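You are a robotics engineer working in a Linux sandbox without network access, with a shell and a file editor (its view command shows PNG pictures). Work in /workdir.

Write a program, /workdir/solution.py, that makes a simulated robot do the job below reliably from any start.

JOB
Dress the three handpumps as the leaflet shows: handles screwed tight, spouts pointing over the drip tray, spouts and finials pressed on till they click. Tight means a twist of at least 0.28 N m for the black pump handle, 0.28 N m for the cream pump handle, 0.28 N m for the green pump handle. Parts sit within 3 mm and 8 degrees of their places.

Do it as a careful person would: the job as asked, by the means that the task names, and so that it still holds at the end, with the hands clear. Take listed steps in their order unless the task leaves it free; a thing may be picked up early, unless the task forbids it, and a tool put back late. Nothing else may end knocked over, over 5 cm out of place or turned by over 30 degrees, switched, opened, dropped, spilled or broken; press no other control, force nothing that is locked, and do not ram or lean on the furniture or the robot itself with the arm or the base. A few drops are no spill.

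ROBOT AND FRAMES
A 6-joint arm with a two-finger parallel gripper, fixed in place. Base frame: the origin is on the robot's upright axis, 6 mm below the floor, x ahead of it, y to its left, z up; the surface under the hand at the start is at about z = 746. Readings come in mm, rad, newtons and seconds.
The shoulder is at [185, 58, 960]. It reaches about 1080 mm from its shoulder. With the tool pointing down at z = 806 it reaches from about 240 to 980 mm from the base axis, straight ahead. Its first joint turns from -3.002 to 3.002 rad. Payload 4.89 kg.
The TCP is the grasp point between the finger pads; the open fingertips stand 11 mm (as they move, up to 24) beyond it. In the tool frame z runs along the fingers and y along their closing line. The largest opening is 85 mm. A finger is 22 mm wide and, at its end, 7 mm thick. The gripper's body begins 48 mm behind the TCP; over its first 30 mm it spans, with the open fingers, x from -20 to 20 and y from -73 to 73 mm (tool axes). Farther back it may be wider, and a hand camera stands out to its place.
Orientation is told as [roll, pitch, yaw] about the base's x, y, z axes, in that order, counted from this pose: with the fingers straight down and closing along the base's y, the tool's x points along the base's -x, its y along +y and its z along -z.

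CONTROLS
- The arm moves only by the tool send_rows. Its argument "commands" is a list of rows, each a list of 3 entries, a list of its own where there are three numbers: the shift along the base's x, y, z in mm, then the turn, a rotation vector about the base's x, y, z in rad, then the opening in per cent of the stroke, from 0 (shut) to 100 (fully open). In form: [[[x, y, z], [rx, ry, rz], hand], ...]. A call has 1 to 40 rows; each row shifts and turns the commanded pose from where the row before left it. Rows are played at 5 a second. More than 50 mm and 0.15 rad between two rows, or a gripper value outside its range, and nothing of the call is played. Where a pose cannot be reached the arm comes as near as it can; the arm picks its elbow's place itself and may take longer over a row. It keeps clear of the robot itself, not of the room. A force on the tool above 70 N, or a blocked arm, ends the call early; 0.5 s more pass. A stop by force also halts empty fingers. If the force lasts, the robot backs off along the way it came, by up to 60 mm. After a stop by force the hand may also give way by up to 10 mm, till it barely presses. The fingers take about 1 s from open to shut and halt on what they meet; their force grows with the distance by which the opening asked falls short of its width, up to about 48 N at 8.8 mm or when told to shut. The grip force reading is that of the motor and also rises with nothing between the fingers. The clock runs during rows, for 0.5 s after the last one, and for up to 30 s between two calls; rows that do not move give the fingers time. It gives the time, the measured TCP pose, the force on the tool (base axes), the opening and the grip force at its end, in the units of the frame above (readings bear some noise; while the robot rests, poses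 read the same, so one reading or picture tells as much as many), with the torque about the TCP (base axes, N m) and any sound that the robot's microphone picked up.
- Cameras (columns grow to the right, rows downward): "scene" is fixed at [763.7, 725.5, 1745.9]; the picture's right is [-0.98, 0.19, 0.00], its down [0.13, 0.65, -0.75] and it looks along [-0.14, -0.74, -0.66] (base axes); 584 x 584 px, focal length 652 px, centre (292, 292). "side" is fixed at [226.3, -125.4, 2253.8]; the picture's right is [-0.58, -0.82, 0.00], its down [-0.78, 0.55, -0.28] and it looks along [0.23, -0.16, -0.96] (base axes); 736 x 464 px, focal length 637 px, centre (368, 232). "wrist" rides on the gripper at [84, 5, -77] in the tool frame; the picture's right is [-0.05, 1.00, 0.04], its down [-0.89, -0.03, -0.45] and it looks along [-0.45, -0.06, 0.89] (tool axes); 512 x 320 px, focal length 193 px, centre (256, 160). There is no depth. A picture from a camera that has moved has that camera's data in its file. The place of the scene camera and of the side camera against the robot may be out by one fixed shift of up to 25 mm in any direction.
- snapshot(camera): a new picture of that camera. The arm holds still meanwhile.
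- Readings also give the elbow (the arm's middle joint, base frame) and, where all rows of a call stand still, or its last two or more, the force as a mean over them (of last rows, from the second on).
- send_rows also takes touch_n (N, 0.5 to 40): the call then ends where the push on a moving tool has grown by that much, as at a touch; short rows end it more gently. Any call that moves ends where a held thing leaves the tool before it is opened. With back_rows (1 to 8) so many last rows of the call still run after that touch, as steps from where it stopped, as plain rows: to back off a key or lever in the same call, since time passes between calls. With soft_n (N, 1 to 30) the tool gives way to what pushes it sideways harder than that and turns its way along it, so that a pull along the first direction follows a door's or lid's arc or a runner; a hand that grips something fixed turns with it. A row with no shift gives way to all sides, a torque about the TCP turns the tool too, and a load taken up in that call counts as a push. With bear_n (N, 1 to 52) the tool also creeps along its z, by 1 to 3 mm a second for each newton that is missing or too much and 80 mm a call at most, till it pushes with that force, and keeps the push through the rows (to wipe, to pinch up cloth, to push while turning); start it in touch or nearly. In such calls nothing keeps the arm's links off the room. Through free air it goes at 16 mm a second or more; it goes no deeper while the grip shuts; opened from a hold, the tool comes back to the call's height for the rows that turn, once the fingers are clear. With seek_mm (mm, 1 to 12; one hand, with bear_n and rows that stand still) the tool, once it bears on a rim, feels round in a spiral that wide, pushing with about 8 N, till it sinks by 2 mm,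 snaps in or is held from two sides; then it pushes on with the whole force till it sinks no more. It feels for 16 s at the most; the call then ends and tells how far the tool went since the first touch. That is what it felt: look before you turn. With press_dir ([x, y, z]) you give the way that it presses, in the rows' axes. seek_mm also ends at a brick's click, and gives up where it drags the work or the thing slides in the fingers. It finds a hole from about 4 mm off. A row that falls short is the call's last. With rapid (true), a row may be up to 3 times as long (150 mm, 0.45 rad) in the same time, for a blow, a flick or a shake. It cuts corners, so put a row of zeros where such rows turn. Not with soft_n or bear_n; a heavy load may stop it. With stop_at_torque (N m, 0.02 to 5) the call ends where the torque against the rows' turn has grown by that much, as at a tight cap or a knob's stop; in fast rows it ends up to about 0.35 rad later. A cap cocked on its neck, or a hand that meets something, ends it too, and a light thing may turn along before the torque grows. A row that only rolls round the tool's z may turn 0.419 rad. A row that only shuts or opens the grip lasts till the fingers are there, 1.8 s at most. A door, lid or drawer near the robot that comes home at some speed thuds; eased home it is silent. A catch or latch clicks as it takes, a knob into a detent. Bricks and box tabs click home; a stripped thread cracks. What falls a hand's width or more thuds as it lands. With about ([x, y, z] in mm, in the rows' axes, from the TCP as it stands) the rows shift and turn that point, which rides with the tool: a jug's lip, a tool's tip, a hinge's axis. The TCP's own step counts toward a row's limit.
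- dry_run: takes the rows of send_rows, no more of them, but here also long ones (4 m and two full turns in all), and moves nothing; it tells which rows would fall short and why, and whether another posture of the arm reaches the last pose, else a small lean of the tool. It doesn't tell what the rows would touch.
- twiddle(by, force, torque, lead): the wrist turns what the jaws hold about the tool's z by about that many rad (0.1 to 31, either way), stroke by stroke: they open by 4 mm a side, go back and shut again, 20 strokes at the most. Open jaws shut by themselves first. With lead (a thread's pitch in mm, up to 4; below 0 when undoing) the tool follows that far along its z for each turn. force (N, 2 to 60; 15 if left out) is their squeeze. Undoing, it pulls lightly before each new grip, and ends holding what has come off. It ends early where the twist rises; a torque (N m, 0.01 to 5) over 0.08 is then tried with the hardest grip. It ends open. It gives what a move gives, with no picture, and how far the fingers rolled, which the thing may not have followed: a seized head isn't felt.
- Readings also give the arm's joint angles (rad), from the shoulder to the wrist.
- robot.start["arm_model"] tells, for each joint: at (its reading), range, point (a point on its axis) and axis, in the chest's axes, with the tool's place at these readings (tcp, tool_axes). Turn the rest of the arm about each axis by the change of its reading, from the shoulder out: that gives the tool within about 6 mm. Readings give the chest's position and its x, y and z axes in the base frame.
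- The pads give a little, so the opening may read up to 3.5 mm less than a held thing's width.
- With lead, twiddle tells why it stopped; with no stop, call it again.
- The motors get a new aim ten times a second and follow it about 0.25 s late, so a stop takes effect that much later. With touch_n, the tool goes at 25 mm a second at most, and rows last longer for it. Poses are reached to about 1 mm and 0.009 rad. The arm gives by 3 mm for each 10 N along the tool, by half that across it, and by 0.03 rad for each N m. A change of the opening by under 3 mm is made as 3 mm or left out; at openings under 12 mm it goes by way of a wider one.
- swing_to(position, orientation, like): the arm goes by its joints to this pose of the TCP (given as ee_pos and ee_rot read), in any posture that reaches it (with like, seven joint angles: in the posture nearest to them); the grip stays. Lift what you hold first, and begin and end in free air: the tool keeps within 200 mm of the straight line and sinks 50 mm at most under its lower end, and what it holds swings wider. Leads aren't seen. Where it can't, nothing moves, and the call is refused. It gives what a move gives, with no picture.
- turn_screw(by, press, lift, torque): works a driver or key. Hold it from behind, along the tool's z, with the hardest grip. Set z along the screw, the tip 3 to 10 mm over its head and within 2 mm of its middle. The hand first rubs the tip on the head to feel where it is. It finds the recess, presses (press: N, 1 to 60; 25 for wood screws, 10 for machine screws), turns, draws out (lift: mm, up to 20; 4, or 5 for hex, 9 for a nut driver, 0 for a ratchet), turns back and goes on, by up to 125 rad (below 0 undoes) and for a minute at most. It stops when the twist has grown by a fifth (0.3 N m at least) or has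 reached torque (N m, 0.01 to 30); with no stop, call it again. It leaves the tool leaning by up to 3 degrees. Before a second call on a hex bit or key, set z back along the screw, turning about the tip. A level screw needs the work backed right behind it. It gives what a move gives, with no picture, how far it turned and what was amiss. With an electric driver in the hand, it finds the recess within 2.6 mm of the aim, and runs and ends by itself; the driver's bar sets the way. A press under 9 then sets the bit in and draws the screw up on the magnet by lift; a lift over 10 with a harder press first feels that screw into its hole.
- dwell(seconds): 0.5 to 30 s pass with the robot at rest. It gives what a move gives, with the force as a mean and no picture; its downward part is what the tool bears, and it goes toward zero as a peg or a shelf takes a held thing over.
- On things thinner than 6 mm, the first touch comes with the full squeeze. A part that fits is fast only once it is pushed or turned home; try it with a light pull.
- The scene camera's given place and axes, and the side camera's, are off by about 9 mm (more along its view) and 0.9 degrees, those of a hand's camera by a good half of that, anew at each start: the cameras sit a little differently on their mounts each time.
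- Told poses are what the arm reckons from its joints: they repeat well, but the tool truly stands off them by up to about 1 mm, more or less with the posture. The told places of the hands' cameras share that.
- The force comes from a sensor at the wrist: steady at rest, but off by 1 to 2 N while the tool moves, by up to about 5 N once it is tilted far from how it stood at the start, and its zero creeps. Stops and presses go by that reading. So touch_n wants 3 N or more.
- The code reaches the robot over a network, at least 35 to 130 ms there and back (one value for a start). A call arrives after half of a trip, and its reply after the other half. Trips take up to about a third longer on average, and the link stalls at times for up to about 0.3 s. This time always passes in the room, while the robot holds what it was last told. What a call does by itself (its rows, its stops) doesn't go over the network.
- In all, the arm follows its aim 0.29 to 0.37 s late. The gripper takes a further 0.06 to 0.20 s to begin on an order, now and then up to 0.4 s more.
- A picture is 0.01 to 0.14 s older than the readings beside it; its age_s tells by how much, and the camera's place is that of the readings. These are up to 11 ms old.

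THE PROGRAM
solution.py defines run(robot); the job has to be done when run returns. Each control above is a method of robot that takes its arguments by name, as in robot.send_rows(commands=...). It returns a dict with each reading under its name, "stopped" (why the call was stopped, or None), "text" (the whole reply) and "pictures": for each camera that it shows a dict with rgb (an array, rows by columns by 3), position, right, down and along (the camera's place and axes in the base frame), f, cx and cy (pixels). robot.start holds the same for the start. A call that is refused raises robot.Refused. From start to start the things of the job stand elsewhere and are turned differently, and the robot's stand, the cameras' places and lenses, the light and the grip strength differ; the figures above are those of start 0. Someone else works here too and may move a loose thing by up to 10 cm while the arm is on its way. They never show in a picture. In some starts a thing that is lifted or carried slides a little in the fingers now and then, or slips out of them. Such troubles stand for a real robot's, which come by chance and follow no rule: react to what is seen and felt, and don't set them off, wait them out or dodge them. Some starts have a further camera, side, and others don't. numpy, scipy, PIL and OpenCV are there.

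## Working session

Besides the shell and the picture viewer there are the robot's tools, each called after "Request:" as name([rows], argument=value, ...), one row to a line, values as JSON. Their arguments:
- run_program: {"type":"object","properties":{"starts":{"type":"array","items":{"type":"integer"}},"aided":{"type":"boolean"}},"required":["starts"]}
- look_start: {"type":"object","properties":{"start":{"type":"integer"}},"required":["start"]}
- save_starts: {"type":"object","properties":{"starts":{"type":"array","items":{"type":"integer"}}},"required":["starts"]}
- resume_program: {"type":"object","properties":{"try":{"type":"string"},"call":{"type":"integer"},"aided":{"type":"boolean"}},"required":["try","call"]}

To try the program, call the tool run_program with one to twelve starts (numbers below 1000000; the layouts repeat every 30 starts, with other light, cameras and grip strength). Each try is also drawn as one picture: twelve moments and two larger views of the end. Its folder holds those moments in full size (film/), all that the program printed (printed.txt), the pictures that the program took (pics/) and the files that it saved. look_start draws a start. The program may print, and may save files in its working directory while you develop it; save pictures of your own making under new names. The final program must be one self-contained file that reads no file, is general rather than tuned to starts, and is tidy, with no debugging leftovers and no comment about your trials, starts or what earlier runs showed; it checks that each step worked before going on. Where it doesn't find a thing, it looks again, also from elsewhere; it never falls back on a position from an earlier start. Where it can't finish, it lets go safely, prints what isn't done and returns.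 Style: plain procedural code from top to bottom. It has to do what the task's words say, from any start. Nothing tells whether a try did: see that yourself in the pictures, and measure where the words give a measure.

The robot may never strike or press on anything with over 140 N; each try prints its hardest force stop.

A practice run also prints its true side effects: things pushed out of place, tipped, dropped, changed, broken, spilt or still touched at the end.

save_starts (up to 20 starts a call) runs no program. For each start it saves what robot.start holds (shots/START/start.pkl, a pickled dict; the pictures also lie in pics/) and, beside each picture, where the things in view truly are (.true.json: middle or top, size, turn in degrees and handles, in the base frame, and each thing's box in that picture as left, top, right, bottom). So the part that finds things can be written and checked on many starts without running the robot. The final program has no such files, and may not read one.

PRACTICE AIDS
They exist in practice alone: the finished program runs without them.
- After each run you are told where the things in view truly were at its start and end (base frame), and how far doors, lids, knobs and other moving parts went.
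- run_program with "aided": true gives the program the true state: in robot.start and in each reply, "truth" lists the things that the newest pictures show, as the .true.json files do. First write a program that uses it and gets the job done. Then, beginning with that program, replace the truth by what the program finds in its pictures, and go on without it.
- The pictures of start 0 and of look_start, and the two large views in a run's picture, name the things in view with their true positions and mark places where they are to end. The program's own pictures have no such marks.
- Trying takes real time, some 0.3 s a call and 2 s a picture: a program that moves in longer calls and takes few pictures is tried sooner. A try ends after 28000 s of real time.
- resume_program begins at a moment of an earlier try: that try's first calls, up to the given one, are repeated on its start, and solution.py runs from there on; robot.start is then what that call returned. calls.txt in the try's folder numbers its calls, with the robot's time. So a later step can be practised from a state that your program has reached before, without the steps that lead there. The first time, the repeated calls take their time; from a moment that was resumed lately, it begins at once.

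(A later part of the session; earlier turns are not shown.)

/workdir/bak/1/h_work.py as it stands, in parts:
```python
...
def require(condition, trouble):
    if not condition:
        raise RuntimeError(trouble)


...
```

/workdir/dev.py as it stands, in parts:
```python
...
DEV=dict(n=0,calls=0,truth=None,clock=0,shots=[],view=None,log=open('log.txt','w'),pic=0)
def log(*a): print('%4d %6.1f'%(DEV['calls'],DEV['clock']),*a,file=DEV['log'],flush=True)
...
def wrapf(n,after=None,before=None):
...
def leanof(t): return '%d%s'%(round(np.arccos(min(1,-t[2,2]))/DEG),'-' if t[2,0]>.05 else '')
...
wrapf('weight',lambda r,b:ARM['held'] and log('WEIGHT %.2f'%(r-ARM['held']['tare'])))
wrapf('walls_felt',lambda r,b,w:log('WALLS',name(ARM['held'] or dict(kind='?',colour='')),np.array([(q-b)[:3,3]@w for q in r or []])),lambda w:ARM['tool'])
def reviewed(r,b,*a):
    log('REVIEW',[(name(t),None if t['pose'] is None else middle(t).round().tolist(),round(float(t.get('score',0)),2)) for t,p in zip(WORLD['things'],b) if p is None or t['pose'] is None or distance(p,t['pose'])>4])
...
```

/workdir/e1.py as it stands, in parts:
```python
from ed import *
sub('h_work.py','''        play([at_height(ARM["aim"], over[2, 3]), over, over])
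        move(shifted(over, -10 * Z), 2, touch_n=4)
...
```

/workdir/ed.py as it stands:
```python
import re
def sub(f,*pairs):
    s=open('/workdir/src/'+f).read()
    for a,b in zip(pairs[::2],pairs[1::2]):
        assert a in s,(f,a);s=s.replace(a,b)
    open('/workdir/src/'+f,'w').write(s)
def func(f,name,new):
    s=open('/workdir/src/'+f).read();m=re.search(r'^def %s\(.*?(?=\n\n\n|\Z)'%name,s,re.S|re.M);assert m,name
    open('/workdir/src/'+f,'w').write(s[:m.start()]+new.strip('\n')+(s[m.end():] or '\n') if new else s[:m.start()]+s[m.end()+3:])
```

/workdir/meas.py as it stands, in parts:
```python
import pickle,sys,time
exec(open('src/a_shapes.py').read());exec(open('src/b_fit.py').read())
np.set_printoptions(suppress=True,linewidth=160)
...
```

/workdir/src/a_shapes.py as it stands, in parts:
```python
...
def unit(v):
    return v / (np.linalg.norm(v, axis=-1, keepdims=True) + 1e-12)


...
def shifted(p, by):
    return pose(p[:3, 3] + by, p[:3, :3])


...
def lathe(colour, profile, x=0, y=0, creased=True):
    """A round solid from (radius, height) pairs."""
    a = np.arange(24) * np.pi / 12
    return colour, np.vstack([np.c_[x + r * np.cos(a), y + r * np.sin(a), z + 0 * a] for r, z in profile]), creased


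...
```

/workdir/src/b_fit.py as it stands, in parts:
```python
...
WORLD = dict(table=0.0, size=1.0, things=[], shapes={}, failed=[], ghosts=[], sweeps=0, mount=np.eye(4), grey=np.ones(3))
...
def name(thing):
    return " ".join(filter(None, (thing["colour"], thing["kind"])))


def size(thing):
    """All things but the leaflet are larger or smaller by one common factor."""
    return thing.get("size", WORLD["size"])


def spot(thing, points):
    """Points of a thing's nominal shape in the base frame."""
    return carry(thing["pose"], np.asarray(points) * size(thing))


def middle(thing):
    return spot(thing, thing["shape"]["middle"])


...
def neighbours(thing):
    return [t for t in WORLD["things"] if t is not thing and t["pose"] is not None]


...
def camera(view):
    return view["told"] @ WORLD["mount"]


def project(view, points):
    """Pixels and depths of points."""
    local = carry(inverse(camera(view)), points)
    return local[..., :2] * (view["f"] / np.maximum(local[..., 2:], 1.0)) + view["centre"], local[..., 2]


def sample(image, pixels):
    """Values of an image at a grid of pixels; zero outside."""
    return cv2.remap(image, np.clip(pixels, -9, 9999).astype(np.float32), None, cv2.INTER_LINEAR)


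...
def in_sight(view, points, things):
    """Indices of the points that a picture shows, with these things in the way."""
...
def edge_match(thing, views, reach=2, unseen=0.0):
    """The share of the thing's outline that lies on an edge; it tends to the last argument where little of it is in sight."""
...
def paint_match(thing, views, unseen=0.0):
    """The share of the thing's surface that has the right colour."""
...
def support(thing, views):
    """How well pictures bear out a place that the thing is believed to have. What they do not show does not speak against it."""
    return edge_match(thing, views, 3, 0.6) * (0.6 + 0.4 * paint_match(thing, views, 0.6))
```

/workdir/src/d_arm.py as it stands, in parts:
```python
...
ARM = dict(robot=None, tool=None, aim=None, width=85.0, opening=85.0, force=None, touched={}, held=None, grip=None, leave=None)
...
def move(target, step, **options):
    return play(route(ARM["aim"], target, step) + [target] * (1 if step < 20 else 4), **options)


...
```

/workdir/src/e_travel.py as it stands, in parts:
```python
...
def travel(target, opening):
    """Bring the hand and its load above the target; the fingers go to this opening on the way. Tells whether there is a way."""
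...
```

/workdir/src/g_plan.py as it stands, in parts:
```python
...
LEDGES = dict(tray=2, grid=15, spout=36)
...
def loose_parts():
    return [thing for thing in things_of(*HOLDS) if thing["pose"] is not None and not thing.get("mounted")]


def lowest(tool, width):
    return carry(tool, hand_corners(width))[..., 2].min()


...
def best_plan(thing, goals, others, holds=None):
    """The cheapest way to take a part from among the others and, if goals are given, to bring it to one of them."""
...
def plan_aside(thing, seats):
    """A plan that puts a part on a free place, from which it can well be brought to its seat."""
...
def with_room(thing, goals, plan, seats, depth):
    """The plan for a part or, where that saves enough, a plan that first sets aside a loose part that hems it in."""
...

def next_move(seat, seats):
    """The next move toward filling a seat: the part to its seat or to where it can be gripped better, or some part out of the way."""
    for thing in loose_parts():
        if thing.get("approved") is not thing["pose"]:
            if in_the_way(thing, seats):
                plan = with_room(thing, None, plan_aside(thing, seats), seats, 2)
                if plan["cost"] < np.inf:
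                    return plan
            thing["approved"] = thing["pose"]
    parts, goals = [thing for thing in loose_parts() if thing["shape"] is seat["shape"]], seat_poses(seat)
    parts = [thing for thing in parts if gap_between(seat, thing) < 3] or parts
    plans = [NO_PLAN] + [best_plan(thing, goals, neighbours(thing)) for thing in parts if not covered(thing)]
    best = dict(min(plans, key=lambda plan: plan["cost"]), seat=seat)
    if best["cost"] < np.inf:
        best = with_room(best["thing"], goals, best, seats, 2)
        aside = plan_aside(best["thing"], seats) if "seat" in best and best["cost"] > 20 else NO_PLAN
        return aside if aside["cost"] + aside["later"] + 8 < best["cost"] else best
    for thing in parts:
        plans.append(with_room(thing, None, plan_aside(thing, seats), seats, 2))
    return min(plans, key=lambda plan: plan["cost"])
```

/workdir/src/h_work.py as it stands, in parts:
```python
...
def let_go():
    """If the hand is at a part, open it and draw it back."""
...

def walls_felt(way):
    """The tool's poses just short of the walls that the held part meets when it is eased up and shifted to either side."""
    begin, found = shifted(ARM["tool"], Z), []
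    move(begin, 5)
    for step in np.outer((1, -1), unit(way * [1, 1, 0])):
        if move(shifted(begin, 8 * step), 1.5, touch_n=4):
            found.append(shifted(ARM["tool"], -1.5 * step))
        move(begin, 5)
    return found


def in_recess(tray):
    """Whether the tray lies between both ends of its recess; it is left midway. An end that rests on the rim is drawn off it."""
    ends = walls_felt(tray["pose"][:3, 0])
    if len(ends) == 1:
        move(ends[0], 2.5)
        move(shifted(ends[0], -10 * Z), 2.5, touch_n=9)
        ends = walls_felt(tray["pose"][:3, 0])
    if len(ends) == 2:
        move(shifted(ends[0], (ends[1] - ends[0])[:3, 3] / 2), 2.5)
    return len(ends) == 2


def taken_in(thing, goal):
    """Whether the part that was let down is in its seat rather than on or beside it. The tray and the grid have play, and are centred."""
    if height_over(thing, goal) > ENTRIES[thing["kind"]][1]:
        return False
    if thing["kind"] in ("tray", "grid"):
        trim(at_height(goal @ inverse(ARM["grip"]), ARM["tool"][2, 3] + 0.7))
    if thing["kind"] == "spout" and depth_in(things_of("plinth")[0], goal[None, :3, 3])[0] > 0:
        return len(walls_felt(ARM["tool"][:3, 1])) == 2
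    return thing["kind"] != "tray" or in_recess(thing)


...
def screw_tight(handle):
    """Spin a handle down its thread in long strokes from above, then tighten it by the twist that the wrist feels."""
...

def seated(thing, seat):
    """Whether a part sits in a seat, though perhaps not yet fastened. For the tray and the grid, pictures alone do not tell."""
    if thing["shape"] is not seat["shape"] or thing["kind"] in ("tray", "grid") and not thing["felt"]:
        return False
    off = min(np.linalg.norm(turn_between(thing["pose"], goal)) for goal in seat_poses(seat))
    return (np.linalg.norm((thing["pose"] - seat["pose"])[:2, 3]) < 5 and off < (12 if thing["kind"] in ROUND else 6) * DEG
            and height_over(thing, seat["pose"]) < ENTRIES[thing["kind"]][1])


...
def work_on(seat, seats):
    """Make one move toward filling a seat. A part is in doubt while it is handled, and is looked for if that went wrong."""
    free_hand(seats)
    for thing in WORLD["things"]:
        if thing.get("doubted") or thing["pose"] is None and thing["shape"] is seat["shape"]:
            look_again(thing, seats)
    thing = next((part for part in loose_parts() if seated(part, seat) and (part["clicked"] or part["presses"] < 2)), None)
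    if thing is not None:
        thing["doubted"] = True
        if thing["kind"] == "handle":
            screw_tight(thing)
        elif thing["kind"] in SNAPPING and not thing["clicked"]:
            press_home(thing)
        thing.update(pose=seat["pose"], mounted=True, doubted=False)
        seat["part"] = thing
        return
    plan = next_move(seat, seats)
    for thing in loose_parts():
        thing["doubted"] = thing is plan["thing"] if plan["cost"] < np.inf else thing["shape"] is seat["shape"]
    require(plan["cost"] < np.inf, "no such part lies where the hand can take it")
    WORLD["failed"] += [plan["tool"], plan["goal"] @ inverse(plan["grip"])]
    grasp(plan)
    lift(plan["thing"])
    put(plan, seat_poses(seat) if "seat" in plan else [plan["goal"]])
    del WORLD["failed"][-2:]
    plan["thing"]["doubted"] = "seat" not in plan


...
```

```bash
cd /workdir; export OMP_NUM_THREADS=1 OPENBLAS_NUM_THREADS=1
cat > /tmp/e.py <<'EOF'
from ed import *
func('b_fit.py','match','''def bore_match(thing, views):
    """Ferrules and finials have much the same outline, but only a ferrule is dark in the middle of its top."""
    if thing["kind"] not in ("ferrule", "finial"):
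        return 1
    points, shades = spot(thing, np.vstack([28 * Z, lathe(None, [(8.5, 21)])[1][::3]])), []
    for view in views:
        facing = unit(camera(view)[:3, 3] - points[0]) @ thing["pose"][:3, 2]
        if facing > 0.65 and len(in_sight(view, points, neighbours(thing))) == len(points):
            light = sample(view["rgb"], project(view, points)[0][None])[0].sum(1) + 1
            shades.append(light[0] / np.median(light[1:]))
    return np.interp(np.median(shades or [0.55]), (0.37, 0.55, 0.82), (1, 1, 0.5) if thing["kind"] == "ferrule" else (0.5, 1, 1))


def match(thing, views, reach=2):
    return edge_match(thing, views, reach) * np.sqrt(paint_match(thing, views)) * bore_match(thing, views)
''')
sub('b_fit.py','(0.6 + 0.4 * paint_match(thing, views, 0.6))','(0.6 + 0.4 * paint_match(thing, views, 0.6)) * bore_match(thing, views)')
sub('g_plan.py','''    for thing in parts:
        plans.append(with_room(thing, None, plan_aside(thing, seats), seats, 2))
''','''    for thing in parts or propped_handles():
        plans.append(with_room(thing, None, plan_aside(thing, seats), seats, 2))
''','''def next_move(seat, seats):''','''def propped_handles():
    """The handles that lie on something, and may hide a part."""
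    return [thing for thing in loose_parts() if thing["kind"] == "handle" and middle(thing)[2] > WORLD["table"] + 21 * size(thing)]


def next_move(seat, seats):''')
sub('h_work.py','''def seated(thing, seat):''','''def feel_level(thing):
    """Touch the tray or the grid near both ends, to be sure that it lies as deep as it should."""
    floor = LEDGES[thing["kind"]]
    for x in (-115, 115):
        plan = best_plan(thing, None, neighbours(thing), [((x * share, 0, floor + 14), None, 0, 0, 9 - 9 * share) for share in (1, 0.6)])
        if plan["cost"] < np.inf and travel(plan["tool"], plan["opening"]):
            ARM["leave"] = thing, plan["opening"]
            if not move(plan["tool"], 5, touch_n=6):
                move(shifted(plan["tool"], -26 * Z), 2, touch_n=5)
            height = lowest(ARM["tool"], ARM["width"]) - spot(thing, floor * Z)[2]
            let_go()
            thing["felt"] = abs(height) < (3 if thing["doubts"] < 2 else 4.5)
            thing["doubts"] += not thing["felt"]
            require(thing["felt"], f"the {name(thing)} does not lie level in its seat")


def seated(thing, seat):''','''        if thing["kind"] == "handle":
            screw_tight(thing)
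''','''        if thing["kind"] in ("tray", "grid"):
            thing["pose"] = seat["pose"]
            feel_level(thing)
        elif thing["kind"] == "handle":
            screw_tight(thing)
''','def walls_felt(way):','def walls_felt(way, force):','1.5, touch_n=4):\n            found','1.5, touch_n=force):\n            found',
'''    ends = walls_felt(tray["pose"][:3, 0])
    if len(ends) == 1:''','''    ends = walls_felt(tray["pose"][:3, 0], 7)
    if len(ends) == 1:''','''        ends = walls_felt(tray["pose"][:3, 0])
''','''        ends = walls_felt(tray["pose"][:3, 0], 7)
''','walls_felt(ARM["tool"][:3, 1])','walls_felt(ARM["tool"][:3, 1], 4)')
EOF
PYTHONPATH=. python3 /tmp/e.py
python3 - <<'EOF'
s=open('dev.py').read()
s=s.replace("wrapf('walls_felt',lambda r,b,w:","wrapf('walls_felt',lambda r,b,w,f:").replace("lambda w:ARM['tool'])","lambda w,f:ARM['tool'])")
s=s.replace("def reviewed(","""def prelevel(t): DEV['level']=t
wrapf('feel_level',lambda r,b,t:DEV.pop('level'),prelevel)
wrapf('let_go',None,lambda:'level' in DEV and log('LEVEL',DEV['level']['kind'],'%.1f'%(lowest(ARM['tool'],ARM['width'])-spot(DEV['level'],LEDGES[DEV['level']['kind']]*Z)[2]),leanof(ARM['tool'])))
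def reviewed(""")
open('dev.py','w').write(s)
EOF
(timeout 570 python3 t32.py 0 2 > /tmp/a0.txt 2>&1 &) ; timeout 570 python3 t32.py 1 2 > /tmp/a1.txt 2>&1; cat /tmp/a0.txt /tmp/a1.txt | sort -n | cut -c1-190
```

```text
30 first -10.3 table err -0.5 close 0.61 min 0.51 [-2.  2. -8.] tra 1.9 gri 0.8 col 2.0 fer 2.1 fin 2.0 han 1.9  low [('spout', 0.44), ('finial', 0.45), ('red clip', 0.43)]
31 first 6.0 table err -0.1 close 0.62 min 0.54 [-3.  3.  8.] tra 0.6 gri 0.7 col 1.4 fer 0.5 fin 0.5 han 1.4  low [('red clip', 0.44), ('black handle', 0.39), ('cream handle', 0.44), ('gree
32 first -2.4 table err -0.2 close 0.63 min 0.53 [ 1.  2. -1.] tra 0.5 gri 0.5 col 2.1 fer 1.3 fin 1.0 han 2.0  low [('spout rack', 0.38), ('peg board', 0.39), ('tray', 0.42), ('black handle
33 first -0.6 table err 0.1 close 0.62 min 0.54 [-2. -2. -5.] tra 0.7 gri 1.9 col 2.5 fer 1.9 fin 2.2 han 2.0  low [('finial', 0.44), ('red clip', 0.39), ('green handle', 0.45)]
34 first 2.4 table err 0.4 close 0.68 min 0.61 [-1.  2.  4.] tra 1.5 gri 1.1 col 1.3 fer 1.6 fin 1.2 han 1.5  low 
35 first 11.5 table err -0.1 close 0.66 min 0.58 [-1. -3. 11.] tra 1.1 gri 0.8 col 1.2 fer 0.8 fin 0.8 han 1.7  low 
36 first 2.9 table err 0.5 close 0.66 min 0.58 [ 4. -2. -0.] tra 0.6 gri 0.6 col 1.8 fer 0.8 fin 0.9 han 1.5  low 
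37 first -2.6 table err 0.5 close 0.66 min 0.58 [-1. -5. -6.] tra 1.1 gri 0.2 col 1.2 fer 0.7 fin 0.9 han 1.2  low 
38 first -0.7 table err 0.1 close 0.66 min 0.57 [-4. -2. -3.] tra 2.2 gri 0.6 col 1.0 fer 0.9 fin 0.5 han 0.8  low [('finial', 0.42), ('finial', 0.39), ('red clip', 0.44)]
39 first 0.7 table err 0.1 close 0.62 min 0.51 [ 1. -2. -2.] tra 1.3 gri 0.6 col 0.8 fer 1.2 fin 0.7 han 1.5  low [('peg board', 0.45)]
40 first 7.4 table err -0.0 close 0.67 min 0.59 [-0.  1.  9.] tra 1.5 gri 0.6 col 0.9 fer 1.0 fin 0.5 han 1.1  low 
41 first 5.7 table err 0.2 close 0.70 min 0.59 [-1. -0.  6.] tra 0.9 gri 1.2 col 0.7 fer 0.8 fin 0.5 han 1.8  low 
42 first 0.2 table err 0.1 close 0.58 min 0.49 [1. 5. 2.] tra 0.5 gri 0.6 col 0.7 fer 0.8 fin 1.1 han 3.2  low [('spout', 0.39), ('red clip', 0.39), ('blue clip', 0.36), ('yellow clip', 0.45
43 first 4.1 table err 0.8 close 0.67 min 0.56 [-3.  0.  5.] tra 1.1 gri 0.9 col 0.8 fer 0.5 fin 1.1 han 1.1  low [('collar', 0.43)]
44 first 0.8 table err 0.9 close 0.65 min 0.57 [ 1. -4. -5.] tra 0.9 gri 1.3 col 1.0 fer 1.3 fin 0.9 han 2.3  low [('spout rack', 0.41), ('peg board', 0.35)]
45 first 0.2 table err 2.2 close 0.64 min 0.58 [ 2. -0. -2.] tra 1.6 gri 1.5 col 1.6 fer 1.6 fin 2.0 han 2.1  low 
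46 first 9.2 table err 0.6 close 0.61 min 0.51 [ 0. -3.  7.] tra 0.8 gri 0.8 col 0.6 fer 1.4 fin 1.5 han 1.0  low 
47 first -3.7 table err -0.1 close 0.68 min 0.59 [ 2.  2. -3.] tra 0.2 gri 0.5 col 1.6 fer 1.5 fin 0.9 han 0.5  low 
48 first -1.5 table err 0.5 close 0.66 min 0.58 [-1.  6.  3.] tra 1.4 gri 2.4 col 1.1 fer 1.4 fin 1.0 han 2.4  low 
49 first -9.4 table err 0.3 close 0.60 min 0.52 [  2.   3. -10.] tra 1.8 gri 1.4 col 0.9 fer 0.8 fin 0.3 han 2.0  low [('red clip', 0.44), ('blue clip', 0.43), ('yellow clip', 0.41), ('black
50 first -7.5 table err 0.3 close 0.64 min 0.55 [ 4.  1. -9.] tra 1.4 gri 1.3 col 2.7 fer 3.6 fin 3.3 han 1.6  low [('spout rack', 0.44), ('red clip', 0.45)]
51 first 4.3 table err 0.5 close 0.68 min 0.59 [-1. -3.  1.] tra 0.7 gri 0.1 col 1.0 fer 0.8 fin 0.4 han 1.8  low 
52 first -22.1 table err -24.4 close 0.07 min 0.06 [-13.  -1.   2.]  ['spout', 'ferrule', 'collar', 'ferrule', 'blue clip', 'cream handle'] low [('spout rack', 0.28), ('peg board', 0.31), ('
52 the plinth could not be measured
53 first 4.4 table err 0.7 close 0.67 min 0.57 [ 2. -1.  1.] tra 1.1 gri 1.2 col 2.7 fer 0.8 fin 0.5 han 2.7  low [('red clip', 0.45), ('cream handle', 0.35)]
54 first -4.1 table err 0.0 close 0.63 min 0.54 [-4.  3.  1.] tra 1.6 gri 1.2 col 2.3 fer 2.4 fin 1.4 han 2.5  low [('green handle', 0.4)]
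55 first -0.2 table err 0.3 close 0.69 min 0.60 [-5. -0. -0.] tra 0.6 gri 1.1 col 1.3 fer 0.9 fin 1.2 han 1.4  low [('peg board', 0.4), ('green handle', 0.4)]
56 first -6.0 table err 0.4 close 0.68 min 0.60 [-2.  2. -6.] tra 1.0 gri 1.9 col 1.1 fer 1.6 fin 0.9 han 1.3  low [('collar', 0.31), ('finial', 0.43)]
57 first 8.5 table err 0.4 close 0.66 min 0.57 [-2. -1.  7.] tra 1.3 gri 0.7 col 1.2 fer 1.8 fin 1.3 han 2.7  low [('finial', 0.37), ('green handle', 0.44)]
```

```bash
cd /workdir && ls && wc -l src/*.py && cat t32.py && cat t31.py
```

```text
ba.py
bak
dev.py
e1.py
e2.py
e3.py
e4.py
e5.py
e6.py
e7.py
e8.py
ed.py
gr.py
ins.py
ins2.py
lg.py
lib.py
ls.sh
m0.py
meas.pkl
meas.py
mk.sh
off.py
ortho0.py
pics
runs
sheet.py
shots
sl.py
sl2.py
solution.py
src
start0
sv.py
t.py
t1.py
t10.py
t11.py
t12.py
t13.py
t14.py
t15.py
t16.py
t17.py
t18.py
t19.py
t2.py
t20.py
t21.py
t22.py
t23.py
t24.py
t25.py
t26.py
t27.py
t28.py
t29.py
t3.py
t30.py
t31.py
t32.py
t33.py
t34.py
t4.py
t5.py
t6.py
t7.py
t8.py
t9.py
tile.py
v
x_exp_old.py
xlib.py
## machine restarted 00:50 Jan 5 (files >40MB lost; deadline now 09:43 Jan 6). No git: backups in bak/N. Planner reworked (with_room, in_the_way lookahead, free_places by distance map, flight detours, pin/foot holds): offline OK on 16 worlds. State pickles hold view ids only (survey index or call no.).
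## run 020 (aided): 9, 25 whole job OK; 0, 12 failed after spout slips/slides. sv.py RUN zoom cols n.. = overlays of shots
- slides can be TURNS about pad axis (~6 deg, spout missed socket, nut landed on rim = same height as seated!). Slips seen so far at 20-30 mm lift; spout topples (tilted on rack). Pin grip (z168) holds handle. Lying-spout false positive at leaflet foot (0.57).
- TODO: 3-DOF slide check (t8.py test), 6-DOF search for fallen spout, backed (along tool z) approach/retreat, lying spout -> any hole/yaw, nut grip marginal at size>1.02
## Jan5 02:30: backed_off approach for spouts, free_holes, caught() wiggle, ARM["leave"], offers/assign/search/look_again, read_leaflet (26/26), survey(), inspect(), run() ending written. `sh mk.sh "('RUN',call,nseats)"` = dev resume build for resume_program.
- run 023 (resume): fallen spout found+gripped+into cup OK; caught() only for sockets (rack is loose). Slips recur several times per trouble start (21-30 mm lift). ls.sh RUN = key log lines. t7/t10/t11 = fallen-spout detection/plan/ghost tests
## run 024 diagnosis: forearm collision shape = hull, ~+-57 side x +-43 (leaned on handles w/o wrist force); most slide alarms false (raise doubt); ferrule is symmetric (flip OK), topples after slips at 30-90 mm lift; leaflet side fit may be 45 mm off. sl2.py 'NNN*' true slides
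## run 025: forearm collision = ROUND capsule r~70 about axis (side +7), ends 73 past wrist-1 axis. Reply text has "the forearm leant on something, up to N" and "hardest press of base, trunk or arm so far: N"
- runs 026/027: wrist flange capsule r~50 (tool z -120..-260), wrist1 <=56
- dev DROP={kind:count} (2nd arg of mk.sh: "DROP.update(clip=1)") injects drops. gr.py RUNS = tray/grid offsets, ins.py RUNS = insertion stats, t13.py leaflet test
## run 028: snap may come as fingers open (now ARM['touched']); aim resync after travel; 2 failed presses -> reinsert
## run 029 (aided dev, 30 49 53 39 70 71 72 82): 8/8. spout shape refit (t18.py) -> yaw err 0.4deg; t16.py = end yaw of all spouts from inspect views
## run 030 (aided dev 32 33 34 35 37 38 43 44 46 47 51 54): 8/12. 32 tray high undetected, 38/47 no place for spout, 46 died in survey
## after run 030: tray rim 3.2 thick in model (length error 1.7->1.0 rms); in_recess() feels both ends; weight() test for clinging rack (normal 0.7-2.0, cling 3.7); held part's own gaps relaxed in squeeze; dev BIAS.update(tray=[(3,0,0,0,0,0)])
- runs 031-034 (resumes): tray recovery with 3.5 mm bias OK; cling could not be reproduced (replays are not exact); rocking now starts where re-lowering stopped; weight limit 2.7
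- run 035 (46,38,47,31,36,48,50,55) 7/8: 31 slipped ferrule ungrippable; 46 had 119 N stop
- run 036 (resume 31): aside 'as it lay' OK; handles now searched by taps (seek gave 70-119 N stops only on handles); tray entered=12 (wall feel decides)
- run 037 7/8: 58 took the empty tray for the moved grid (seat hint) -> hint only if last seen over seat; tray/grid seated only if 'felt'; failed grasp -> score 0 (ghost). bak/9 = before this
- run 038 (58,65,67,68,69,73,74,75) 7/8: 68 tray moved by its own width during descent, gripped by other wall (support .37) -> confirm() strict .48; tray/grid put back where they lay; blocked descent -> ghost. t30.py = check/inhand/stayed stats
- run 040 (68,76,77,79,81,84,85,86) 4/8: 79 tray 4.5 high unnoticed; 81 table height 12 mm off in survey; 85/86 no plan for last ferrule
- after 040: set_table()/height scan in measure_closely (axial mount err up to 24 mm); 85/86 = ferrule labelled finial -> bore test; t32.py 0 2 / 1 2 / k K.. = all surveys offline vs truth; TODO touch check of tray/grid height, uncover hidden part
  183 src/a_shapes.py
  258 src/b_fit.py
  243 src/c_find.py
  189 src/d_arm.py
   76 src/e_travel.py
  178 src/f_survey.py
  274 src/g_plan.py
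  415 src/h_work.py
 1816 total
"""whole survey offline vs truth: t32.py part nparts"""
from off import *
import os,off
runs={}
for f in sorted(glob.glob('runs/0[2-9]*_start*/survey.pkl')):
    d=f.split('/')[1]
    if int(d[:3])>=24 and os.path.exists(f.replace('survey','start')): runs[int(d.split('start')[1])]=d[:3]
ks=sorted(runs)[int(sys.argv[1])::int(sys.argv[2])] if sys.argv[1]!='k' else [int(a) for a in sys.argv[2:]]
for k in ks:
    V,T=load(k,runs[k]);WORLD.update(table=TABLE);out,back=V[:7],V[7:12]
    if len(V)<17: print(k,'short',len(V));continue
    P=find_everything(out,back)[0];t0=WORLD['table'];it=iter(V[12:17])
    off.picture_of=lambda *a:[next(it)]
    try: measure_closely(P,out+back)
    except RuntimeError as e: print(k,e)
    tz=np.mean([q['foot_top_z'][0] for q in T if 'handle' not in q['name'].split()[-1] and 'spout' not in q['name']])
    E={}
    for t in WORLD['things']:
        q=t['pose'] is not None and t['kind'] in('tray','grid','collar','ferrule','finial','handle') and true_of(t,T)
        if q: E[t['kind']]=max(E.get(t['kind'],0),np.linalg.norm((middle(t)-q['centre'])[:2]))
    print(k,'first %.1f table err %.1f'%(t0-tz,WORLD['table']-tz),'close %.2f min %.2f'%(edge_match(P,V[12:17]),min(edge_match(P,[v]) for v in V[12:17])),WORLD['mount'][:3,3].round(),' '.join('%s %.1f'%(a[:3],b) for a,b in E.items()),[name(t) for t in missing()] or '','low',[(name(t),round(float(t['score']),2)) for t in neighbours(None) if t.get('score',1)<.45] or '',flush=True)
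from off import *
k=sys.argv[1]
V,T=load(k);WORLD.update(table=TABLE);out,back=V[:7],V[7:12]
print(len(V),[(q['name'],q['foot_top_z'],q['size']) for q in T if 'tray' in q['name']])
_c=calibrate
def calibrate(th,views,reaches):
    print('before',th[0]['pose'][:3,3],heading(th[0]['pose'][:3,0])/DEG,WORLD['size'],WORLD['mount'][:3,3],match(th[0],views))
    _c(th,views,reaches);print('after ',th[0]['pose'][:3,3],heading(th[0]['pose'][:3,0])/DEG,WORLD['size'],WORLD['mount'][:3,3],turn_between(pose(),WORLD['mount'])*1000,match(th[0],views),[round(edge_match(th[0],[v]),2) for v in views])
P=find_everything(out,back)[0]
calibrate([P],V[:17],(6, 5, 4, 4, 3, 3, 2, 2, 1.5, 1.5))
show([overlay(v,[P],1.2) for v in V[12:17]+[V[3]]],3)
```

```bash
cd /workdir && cat src/f_survey.py
```

```text
# ---------------------------------------------------------------- surveying the table

CLIPS = ("red", "blue", "yellow")
HANDLES = ("black", "cream", "green")
SEARCH_ORDER = (["spout rack"], ["spout"], ["grid"], ["tray"], ["handle"], ["peg board"], ["clip"], ["collar"], ["ferrule", "finial"])
SURE = 0.45
TABLE = 744.0


def sweep():
    """Two rows of pictures from high above the table, taken with the hand facing opposite ways, which change each time."""
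    scene = ARM["robot"].start["pictures"]["scene"]
    eye, along = np.array(scene["position"]), np.array(scene["along"])
    bearing, height = heading(eye + along * (WORLD["table"] - eye[2]) / along[2] - ARM["base"]), WORLD["table"] + 365
    rows, ways = ([], []), (-1) ** WORLD["sweeps"] * np.array([1, -1])
    WORLD["sweeps"] += 1
    for views, radius, way, count in zip(rows, (720, 500), ways, (7, 5)):
        limits = np.arcsin(ARM["side"] / radius) + [-1.78, 1.78]
        for b in np.linspace(*np.clip(bearing + way * np.array([-50, 50]) * DEG, *limits), count):
            at = [*(ARM["base"][:2] + radius * np.array([np.cos(b), np.sin(b)])), height]
            if travel(hand_pose(at, b + way * 90 * DEG, -15 * DEG), 85):
                views.append(snap())
    return rows


def balance_white(views):
    """The fingers are a neutral grey, so they give the camera's colour cast."""
    masked = np.array([view["rgb"][views[0]["free"] == 0] for view in views])
    brightest = masked.sum(2).max(0)
    grey = masked[:, brightest < np.median(brightest)].mean((0, 1))
    WORLD["grey"] = grey / grey.mean()


def things_of(*kinds):
    return [thing for thing in WORLD["things"] if thing["kind"] in kinds]


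def find_everything(out, back):
    kinds = ["plinth", "leaflet", "spout rack", "peg board", "tray", "grid"] + ["spout", "collar", "ferrule", "finial"] * 3
    WORLD["things"] = ([make_thing(kind) for kind in kinds] + [make_thing("clip", colour) for colour in CLIPS]
                       + [make_thing("handle", colour) for colour in HANDLES])
    plinth, leaflet, rack = WORLD["things"][:3]
    balance_white(out + back)
    find_plinth(plinth, out, back)
    find_leaflet(leaflet, plinth, out + back)
    chart = whole_chart(out + back)
    assign([rack], offers([rack], chart, 0), out + back, 0.25)
    if rack["pose"] is not None:
        find_spouts(things_of("spout"), rack, out + back)
    for group in SEARCH_ORDER[2:]:
        assign(things_of(*group), offers(things_of(*group), chart, 0), out + back, 0.3)
    return WORLD["things"]


def set_table(height, view):
    """Take the table to be at this height, and the camera to sit so much higher on the hand that this view stays the same."""
    rise = height - WORLD["table"]
    WORLD.update(table=height, mount=WORLD["mount"] @ pose(rise * camera(view)[2, :3]))
    for thing in neighbours(None):
        thing["pose"] = shifted(thing["pose"], rise * Z)


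def measure_closely(plinth, views):
    """Close, slanted pictures of the plinth tell exactly how the camera sits and how high the table is."""
    set_table(TABLE, views[0])
    at, back, close, tried = spot(plinth, (0, 50, 50)), heading(plinth["pose"][:3, 1]), [], []
    for side, lean, span in ((-90, -25, 260), (-70, 30, 300), (0, 35, 270), (70, 30, 300), (90, -25, 260)):
        close += picture_of(at, back + side * DEG, lean, span)
    for table in TABLE + np.arange(-30, 31, 2):
        set_table(table, views[0])
        tried.append((edge_match(plinth, close, 4), table))
    table = max(tried)[1]
    set_table(table, views[0])
    calibrate([plinth], views + close, (6, 5, 4, 4, 3, 3, 2, 2, 1.5, 1.5))
    require(edge_match(plinth, close) > 0.5, "the plinth could not be measured")
    for thing in neighbours(plinth):
        thing["pose"] = shifted(thing["pose"], Z * (WORLD["table"] - table))
        settle(thing, best_views(views + close, middle(thing), 6))
    feet = np.vstack([skin(thing)[:, :2] for thing in neighbours(None) if thing["kind"] != "handle"])
    WORLD["border"] = feet[ConvexHull(feet).vertices]


def missing():
    return [thing for thing in WORLD["things"] if thing["pose"] is None]


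def forget_unseen(chart):
    """Check the loose things on a chart against its pictures. Those in doubt lose their places, which are given as hints."""
    hints = []
    for thing in neighbours(None):
        inside = np.abs((middle(thing)[:2] - chart["low"]) / CELL - np.array(chart["shape"]) / 2) < np.array(chart["shape"]) / 2 - 15
        if thing["kind"] in ("plinth", "leaflet") or thing.get("mounted") or not inside.all():
            continue
        if thing.get("doubted") or support(thing, best_views(chart["views"], middle(thing), 5)) < 0.4:
            hints.append(dict(thing, prior=1.25 if thing["score"] > SURE else 1.05))
            WORLD["ghosts"] += [middle(thing)] * int(thing["score"] <= SURE)
            thing.update(pose=None, doubted=False)
    return hints


def search(charts, hints, least):
    """Search for the missing things at the hinted places, on a chart and, lying aslant, on a second chart if there is one."""
    views, (plinth, rack) = charts[0]["views"], things_of("plinth", "spout rack")
    for group in SEARCH_ORDER:
        things = [thing for thing in missing() if thing["kind"] in group]
        guesses = hints + [guess for k, chart in enumerate(charts) for guess in offers(things, chart, k + 1)]
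        for foot in spout_holes(plinth, rack) if things and "spout" in group else []:
            guesses.append(dict(things[0], pose=standing_spout(things[0], foot, views)[1], prior=1.1))
        assign(things, guesses, views, least)


def look_again(thing, seats):
    """Look for a thing from several sides where it was last known, then from more sides, then all over the table."""
    hints, views, nearby = [], [], []
    if thing["pose"] is not None:
        thing["last"] = np.r_[middle(thing)[:2], (middle(thing)[2] + WORLD["table"]) / 2]
    for seat in [seat for seat in seats if "part" not in seat and "last" in thing][:1]:
        if np.hypot(*(middle(seat) - thing["last"])[:2]) < 50:
            hints.append(dict(seat, prior=1.25))
    for looks in (((-90, -10), (0, 0), (90, -10)), ((135, 10), (45, 20), (-45, 20), (-135, 10))) if "last" in thing else ():
        for side, lean in looks:
            views += picture_of(thing["last"], heading(thing["last"] - ARM["base"]) + side * DEG, lean, 340)
        if views:
            nearby = [chart_round(views[:], thing["last"], 240)]
            hints += forget_unseen(nearby[0])
            search(nearby, hints, SURE)
            if not missing():
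                return
    chart = whole_chart(views + sum(sweep(), []))
    hints += forget_unseen(chart)
    search([chart], hints, SURE)
    search([chart] + nearby, hints, 0.3)
    thing["doubted"] = False


def read_leaflet(leaflet, view):
    """The order of the clips and of the handles in the leaflet's drawing of the finished pumps, with how clearly it shows."""
    marks, readings = np.array([(-28, -13), (-1, -19), (25, -24), (-25, 19), (2, 15), (29, 10)]), []
    middles = np.mgrid[-75:12, 55:80].reshape(2, -1).T
    for scale in (0.92, 1, 1.08):
        across, up = (scale * marks[:, None] + middles).transpose(2, 0, 1)
        pixels = project(view, spot(leaflet, np.dstack([across, 0.498 * up, 0.867 * up])))[0]
        rgb, seen = sample(view["rgb"], pixels), sample(view["free"], pixels)
        alike = {colour: [cv2.blur(row.reshape(-1, 25), (5, 3)) for row in seen * likeness(rgb, colour)] for colour in CLIPS + HANDLES}
        readings += [(np.mean([alike[colour][k] for k, colour in enumerate(clips + handles)], axis=0).max(), clips, handles)
                     for clips in itertools.permutations(CLIPS) for handles in itertools.permutations(HANDLES)]
    return max(readings)


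def list_seats(plinth, clips, handles):
    """The parts as they are to sit on the plinth, in the leaflet's order."""
    places = [("tray", None, (0, 121.1, 6)), ("grid", None, (0, 121.1, 10.3))]
    plain = (None,) * 3
    for kind, colours, y, z in (("spout", plain, 55, 31.3), ("collar", plain, 0, 29.8), ("clip", clips, 0, 74.7),
                                ("ferrule", plain, 0, 90.8), ("handle", handles, 0, 119), ("finial", plain, 0, 273.6)):
        places += [(kind, colour, (x, y, z)) for colour, x in zip(colours, PUMPS)]
    return [dict(make_thing(kind, colour, pose(spot(plinth, at), plinth["pose"][:3, :3])), place=at) for kind, colour, at in places]


def survey(seats):
    """Find all things, read the leaflet and list the seats that are to be filled."""
    WORLD.update(table=TABLE, size=1.0, things=[], mount=np.eye(4))
    out, back = sweep()
    plinth, leaflet = find_everything(out, back)[:2]
    require(match(plinth, out + back) > 0.25, "the plinth was not found")
    measure_closely(plinth, out + back)
    WORLD["first views"], WORLD["first finds"] = out + back, [dict(thing) for thing in neighbours(None)]
    drawing = spot(leaflet, (-45, 50, 87))
    readings = [read_leaflet(leaflet, view) for view in out + back]
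    for side, lean, span in ((0, 30, 220), (30, 20, 280), (-30, 20, 280)):
        if max(readings)[0] < 0.9:
            readings += [read_leaflet(leaflet, view) for view in picture_of(drawing, heading(leaflet["pose"][:3, 1]) + side * DEG, lean, span)]
    require(max(readings)[0] > 0.7, "the leaflet could not be read")
    if missing():
        look_again(missing()[0], [])
    seats += list_seats(plinth, *max(readings)[1:])
```

```bash
cd /workdir && export OMP_NUM_THREADS=1 OPENBLAS_NUM_THREADS=1; ls -d runs/*_start52; cat off.py; head -c 1500 runs/*_start52/printed.txt; head -40 runs/*_start52/calls.txt | cut -c1-200
```

```text
runs/024_start52
"""offline helpers"""
import pickle,types,time,glob,sys
exec(''.join(open(f).read() for f in sorted(glob.glob('/workdir/src/[a-w]_*.py'))))
np.set_printoptions(suppress=True,precision=2,linewidth=200)
def replay(shot):
    ARM['robot'].snapshot=lambda camera:dict(pictures=dict(wrist=shot['pic']))
    ARM.update(tool=shot['tool'],aim=shot['tool'],width=shot['width']);return snap()
def load(k,run=None):
    f=sorted(glob.glob(f'/workdir/runs/{run or "*"}_start{k}/survey.pkl'))[-1];S=pickle.load(open(f,'rb'))
    g=f.replace('survey','start');st=pickle.load(open(g if glob.glob(g) else f'/workdir/shots/{k}/start.pkl','rb'));ARM['held']=None;learn_arm(types.SimpleNamespace(start=st))
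    WORLD.update(table=742.,size=1.,things=[],failed=[],ghosts=[],mount=np.eye(4))
    T={}
    for s in S:
        for t in s.get('truth') or []: T[tuple(t['centre'])]=t
    return [dict(replay(s),id=i) for i,s in enumerate(S)],list(T.values())
def overlay(view,things,z=1):
    im=cv2.resize(view['rgb'],None,fx=z,fy=z,interpolation=cv2.INTER_CUBIC).clip(0,255).astype(np.uint8)
    C=dict(ferrule=(0,255,255),finial=(255,0,255),collar=(0,0,255))
    for t in things:
        if t['pose'] is None: continue
        i=outline(t,view,neighbours(t))
        if len(i):
            p=((project(view,spot(t,t['shape']['edges'][i,:3]))[0]+.5)*z).astype(int);im[p[:,1],p[:,0]]=C.get(t['kind'],(0,255,0))
    return im
def show(ims,cols):
    ims=list(ims)
    h=max(i.shape[0] for i in ims);w=max(i.shape[1] for i in ims)
    ims=[np.pad(i,((0,h-i.shape[0]),(0,w-i.shape[1]),(0,0))) for i in ims]
    while len(ims)%cols: ims.append(ims[0]*0)
    cv2.imwrite('/workdir/v/a.png',np.vstack([np.hstack(ims[k:k+cols]) for k in range(0,len(ims),cols)]).clip(0,255).astype(np.uint8)[...,::-1])
def store(k):
    pickle.dump(({a:b for a,b in WORLD.items() if a not in('things','shapes','seats','first views','first finds')},[dict({a:b for a,b in t.items() if a!='shape'},views=[v['id'] for v in t['views']]) for t in WORLD['things']]),open(f'/workdir/v/world{k}.pkl','wb'))
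def restore(k,tag=''):
    V,T=load(k);w,th=pickle.load(open(f'/workdir/v/world{k}{tag}.pkl','rb'));WORLD.update(w)
    WORLD['things']=[{**make_thing(a['kind'],a['colour']),**a,'views':[V[i] for i in a['views'] if i<len(V)]} for a in th];return V,T
def crop(view,things,at,w,h,z=3):
    im=np.pad(overlay(view,things,z),((999,999),(999,999),(0,0)));p=(project(view,at)[0]*z).astype(int)+999
    return im[p[1]-h//2:p[1]+h//2,p[0]-w//2:p[0]+w//2]
def many(f):
    f=open(f,'rb');out=[]
    try:
        while 1: out.append(pickle.load(f))
    except Exception: return out
RUN={}
def open_run(run):
    if RUN.get('name')!=run:
        d=f'/workdir/runs/{run}';RUN.update(name=run,shots={s['state']['n']:s for s in many(d+'/shots.pkl')},survey=pickle.load(open(d+'/survey.pkl','rb')),start=pickle.load(open(d+'/start.pkl','rb')),views={})
        ARM['held']=None;learn_arm(types.SimpleNamespace(start=RUN['start']))
    return RUN['shots']
def view_of(i):
    if i not in RUN['views']:
        s=RUN['survey'][i] if i<1000 else RUN['shots'][i-1000]
        if i>=1000: s=dict(s,pic=dict(s['pic'],rgb=cv2.imdecode(s['pic']['rgb'],1)))
        keep=dict(ARM);RUN['views'][i]=dict(replay(s),id=i);ARM.update(keep)
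    return RUN['views'][i]
def shot(run,n):
    s=open_run(run)[n];st=s['state'];WORLD.update(st['world'])
    WORLD['things']=[{**make_thing(a['kind'],a['colour']),**a,'views':[view_of(i) for i in a['views']]} for a in st['things']]
    WORLD['first finds']=[make_thing(*a) for a in st.get('firsts',[])];WORLD['first views']=[view_of(i) for i in range(12)];v=view_of(n+1000);ARM.update(st['arm'],tool=s['tool'],width=s['width'])
    return v,None if st['thing'] is None else WORLD['things'][st['thing']],s['truth']
def true_of(t,T):
    c=[q for q in T or [] if q['name'].split()[-1]==t['kind'] and (t['colour'] or '') in q['name'] and np.linalg.norm(middle(t)-q['centre'])<25]
    return c[0] if c else None
Trouble: the yellow clip is not where it was.
Trouble: the hand met something on its way down.
Trouble: the hand met something on its way down.
Trouble: the hand met something on its way down.
Trouble: the hand met something on its way down.
The three pumps are dressed.
plinth [ 627.4 -427.   732.7] yaw -135.2 s 1.059 real 1815
1 3.6 s send_rows
2 3.6 s snapshot
3 7.2 s send_rows
4 7.2 s snapshot
5 10.8 s send_rows
6 10.9 s snapshot
7 14.4 s send_rows
8 14.5 s snapshot
9 18.0 s send_rows
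10 18.1 s snapshot
11 21.6 s send_rows
12 21.7 s snapshot
13 25.3 s send_rows
14 25.4 s snapshot
15 32.1 s send_rows
16 32.2 s snapshot
17 35.7 s send_rows
18 35.8 s snapshot
19 39.4 s send_rows
20 39.4 s snapshot
21 43.0 s send_rows
22 43.0 s snapshot
23 46.6 s send_rows
24 46.6 s snapshot
25 85.3 s send_rows
26 88.3 s send_rows
27 88.4 s snapshot
28 91.9 s send_rows
29 92.0 s snapshot
30 95.5 s send_rows
31 95.6 s snapshot
32 99.1 s send_rows
33 99.2 s snapshot
34 102.7 s send_rows
35 102.8 s snapshot
36 106.3 s send_rows
37 106.4 s snapshot
38 110.0 s send_rows
39 110.0 s snapshot
40 116.8 s send_rows
```

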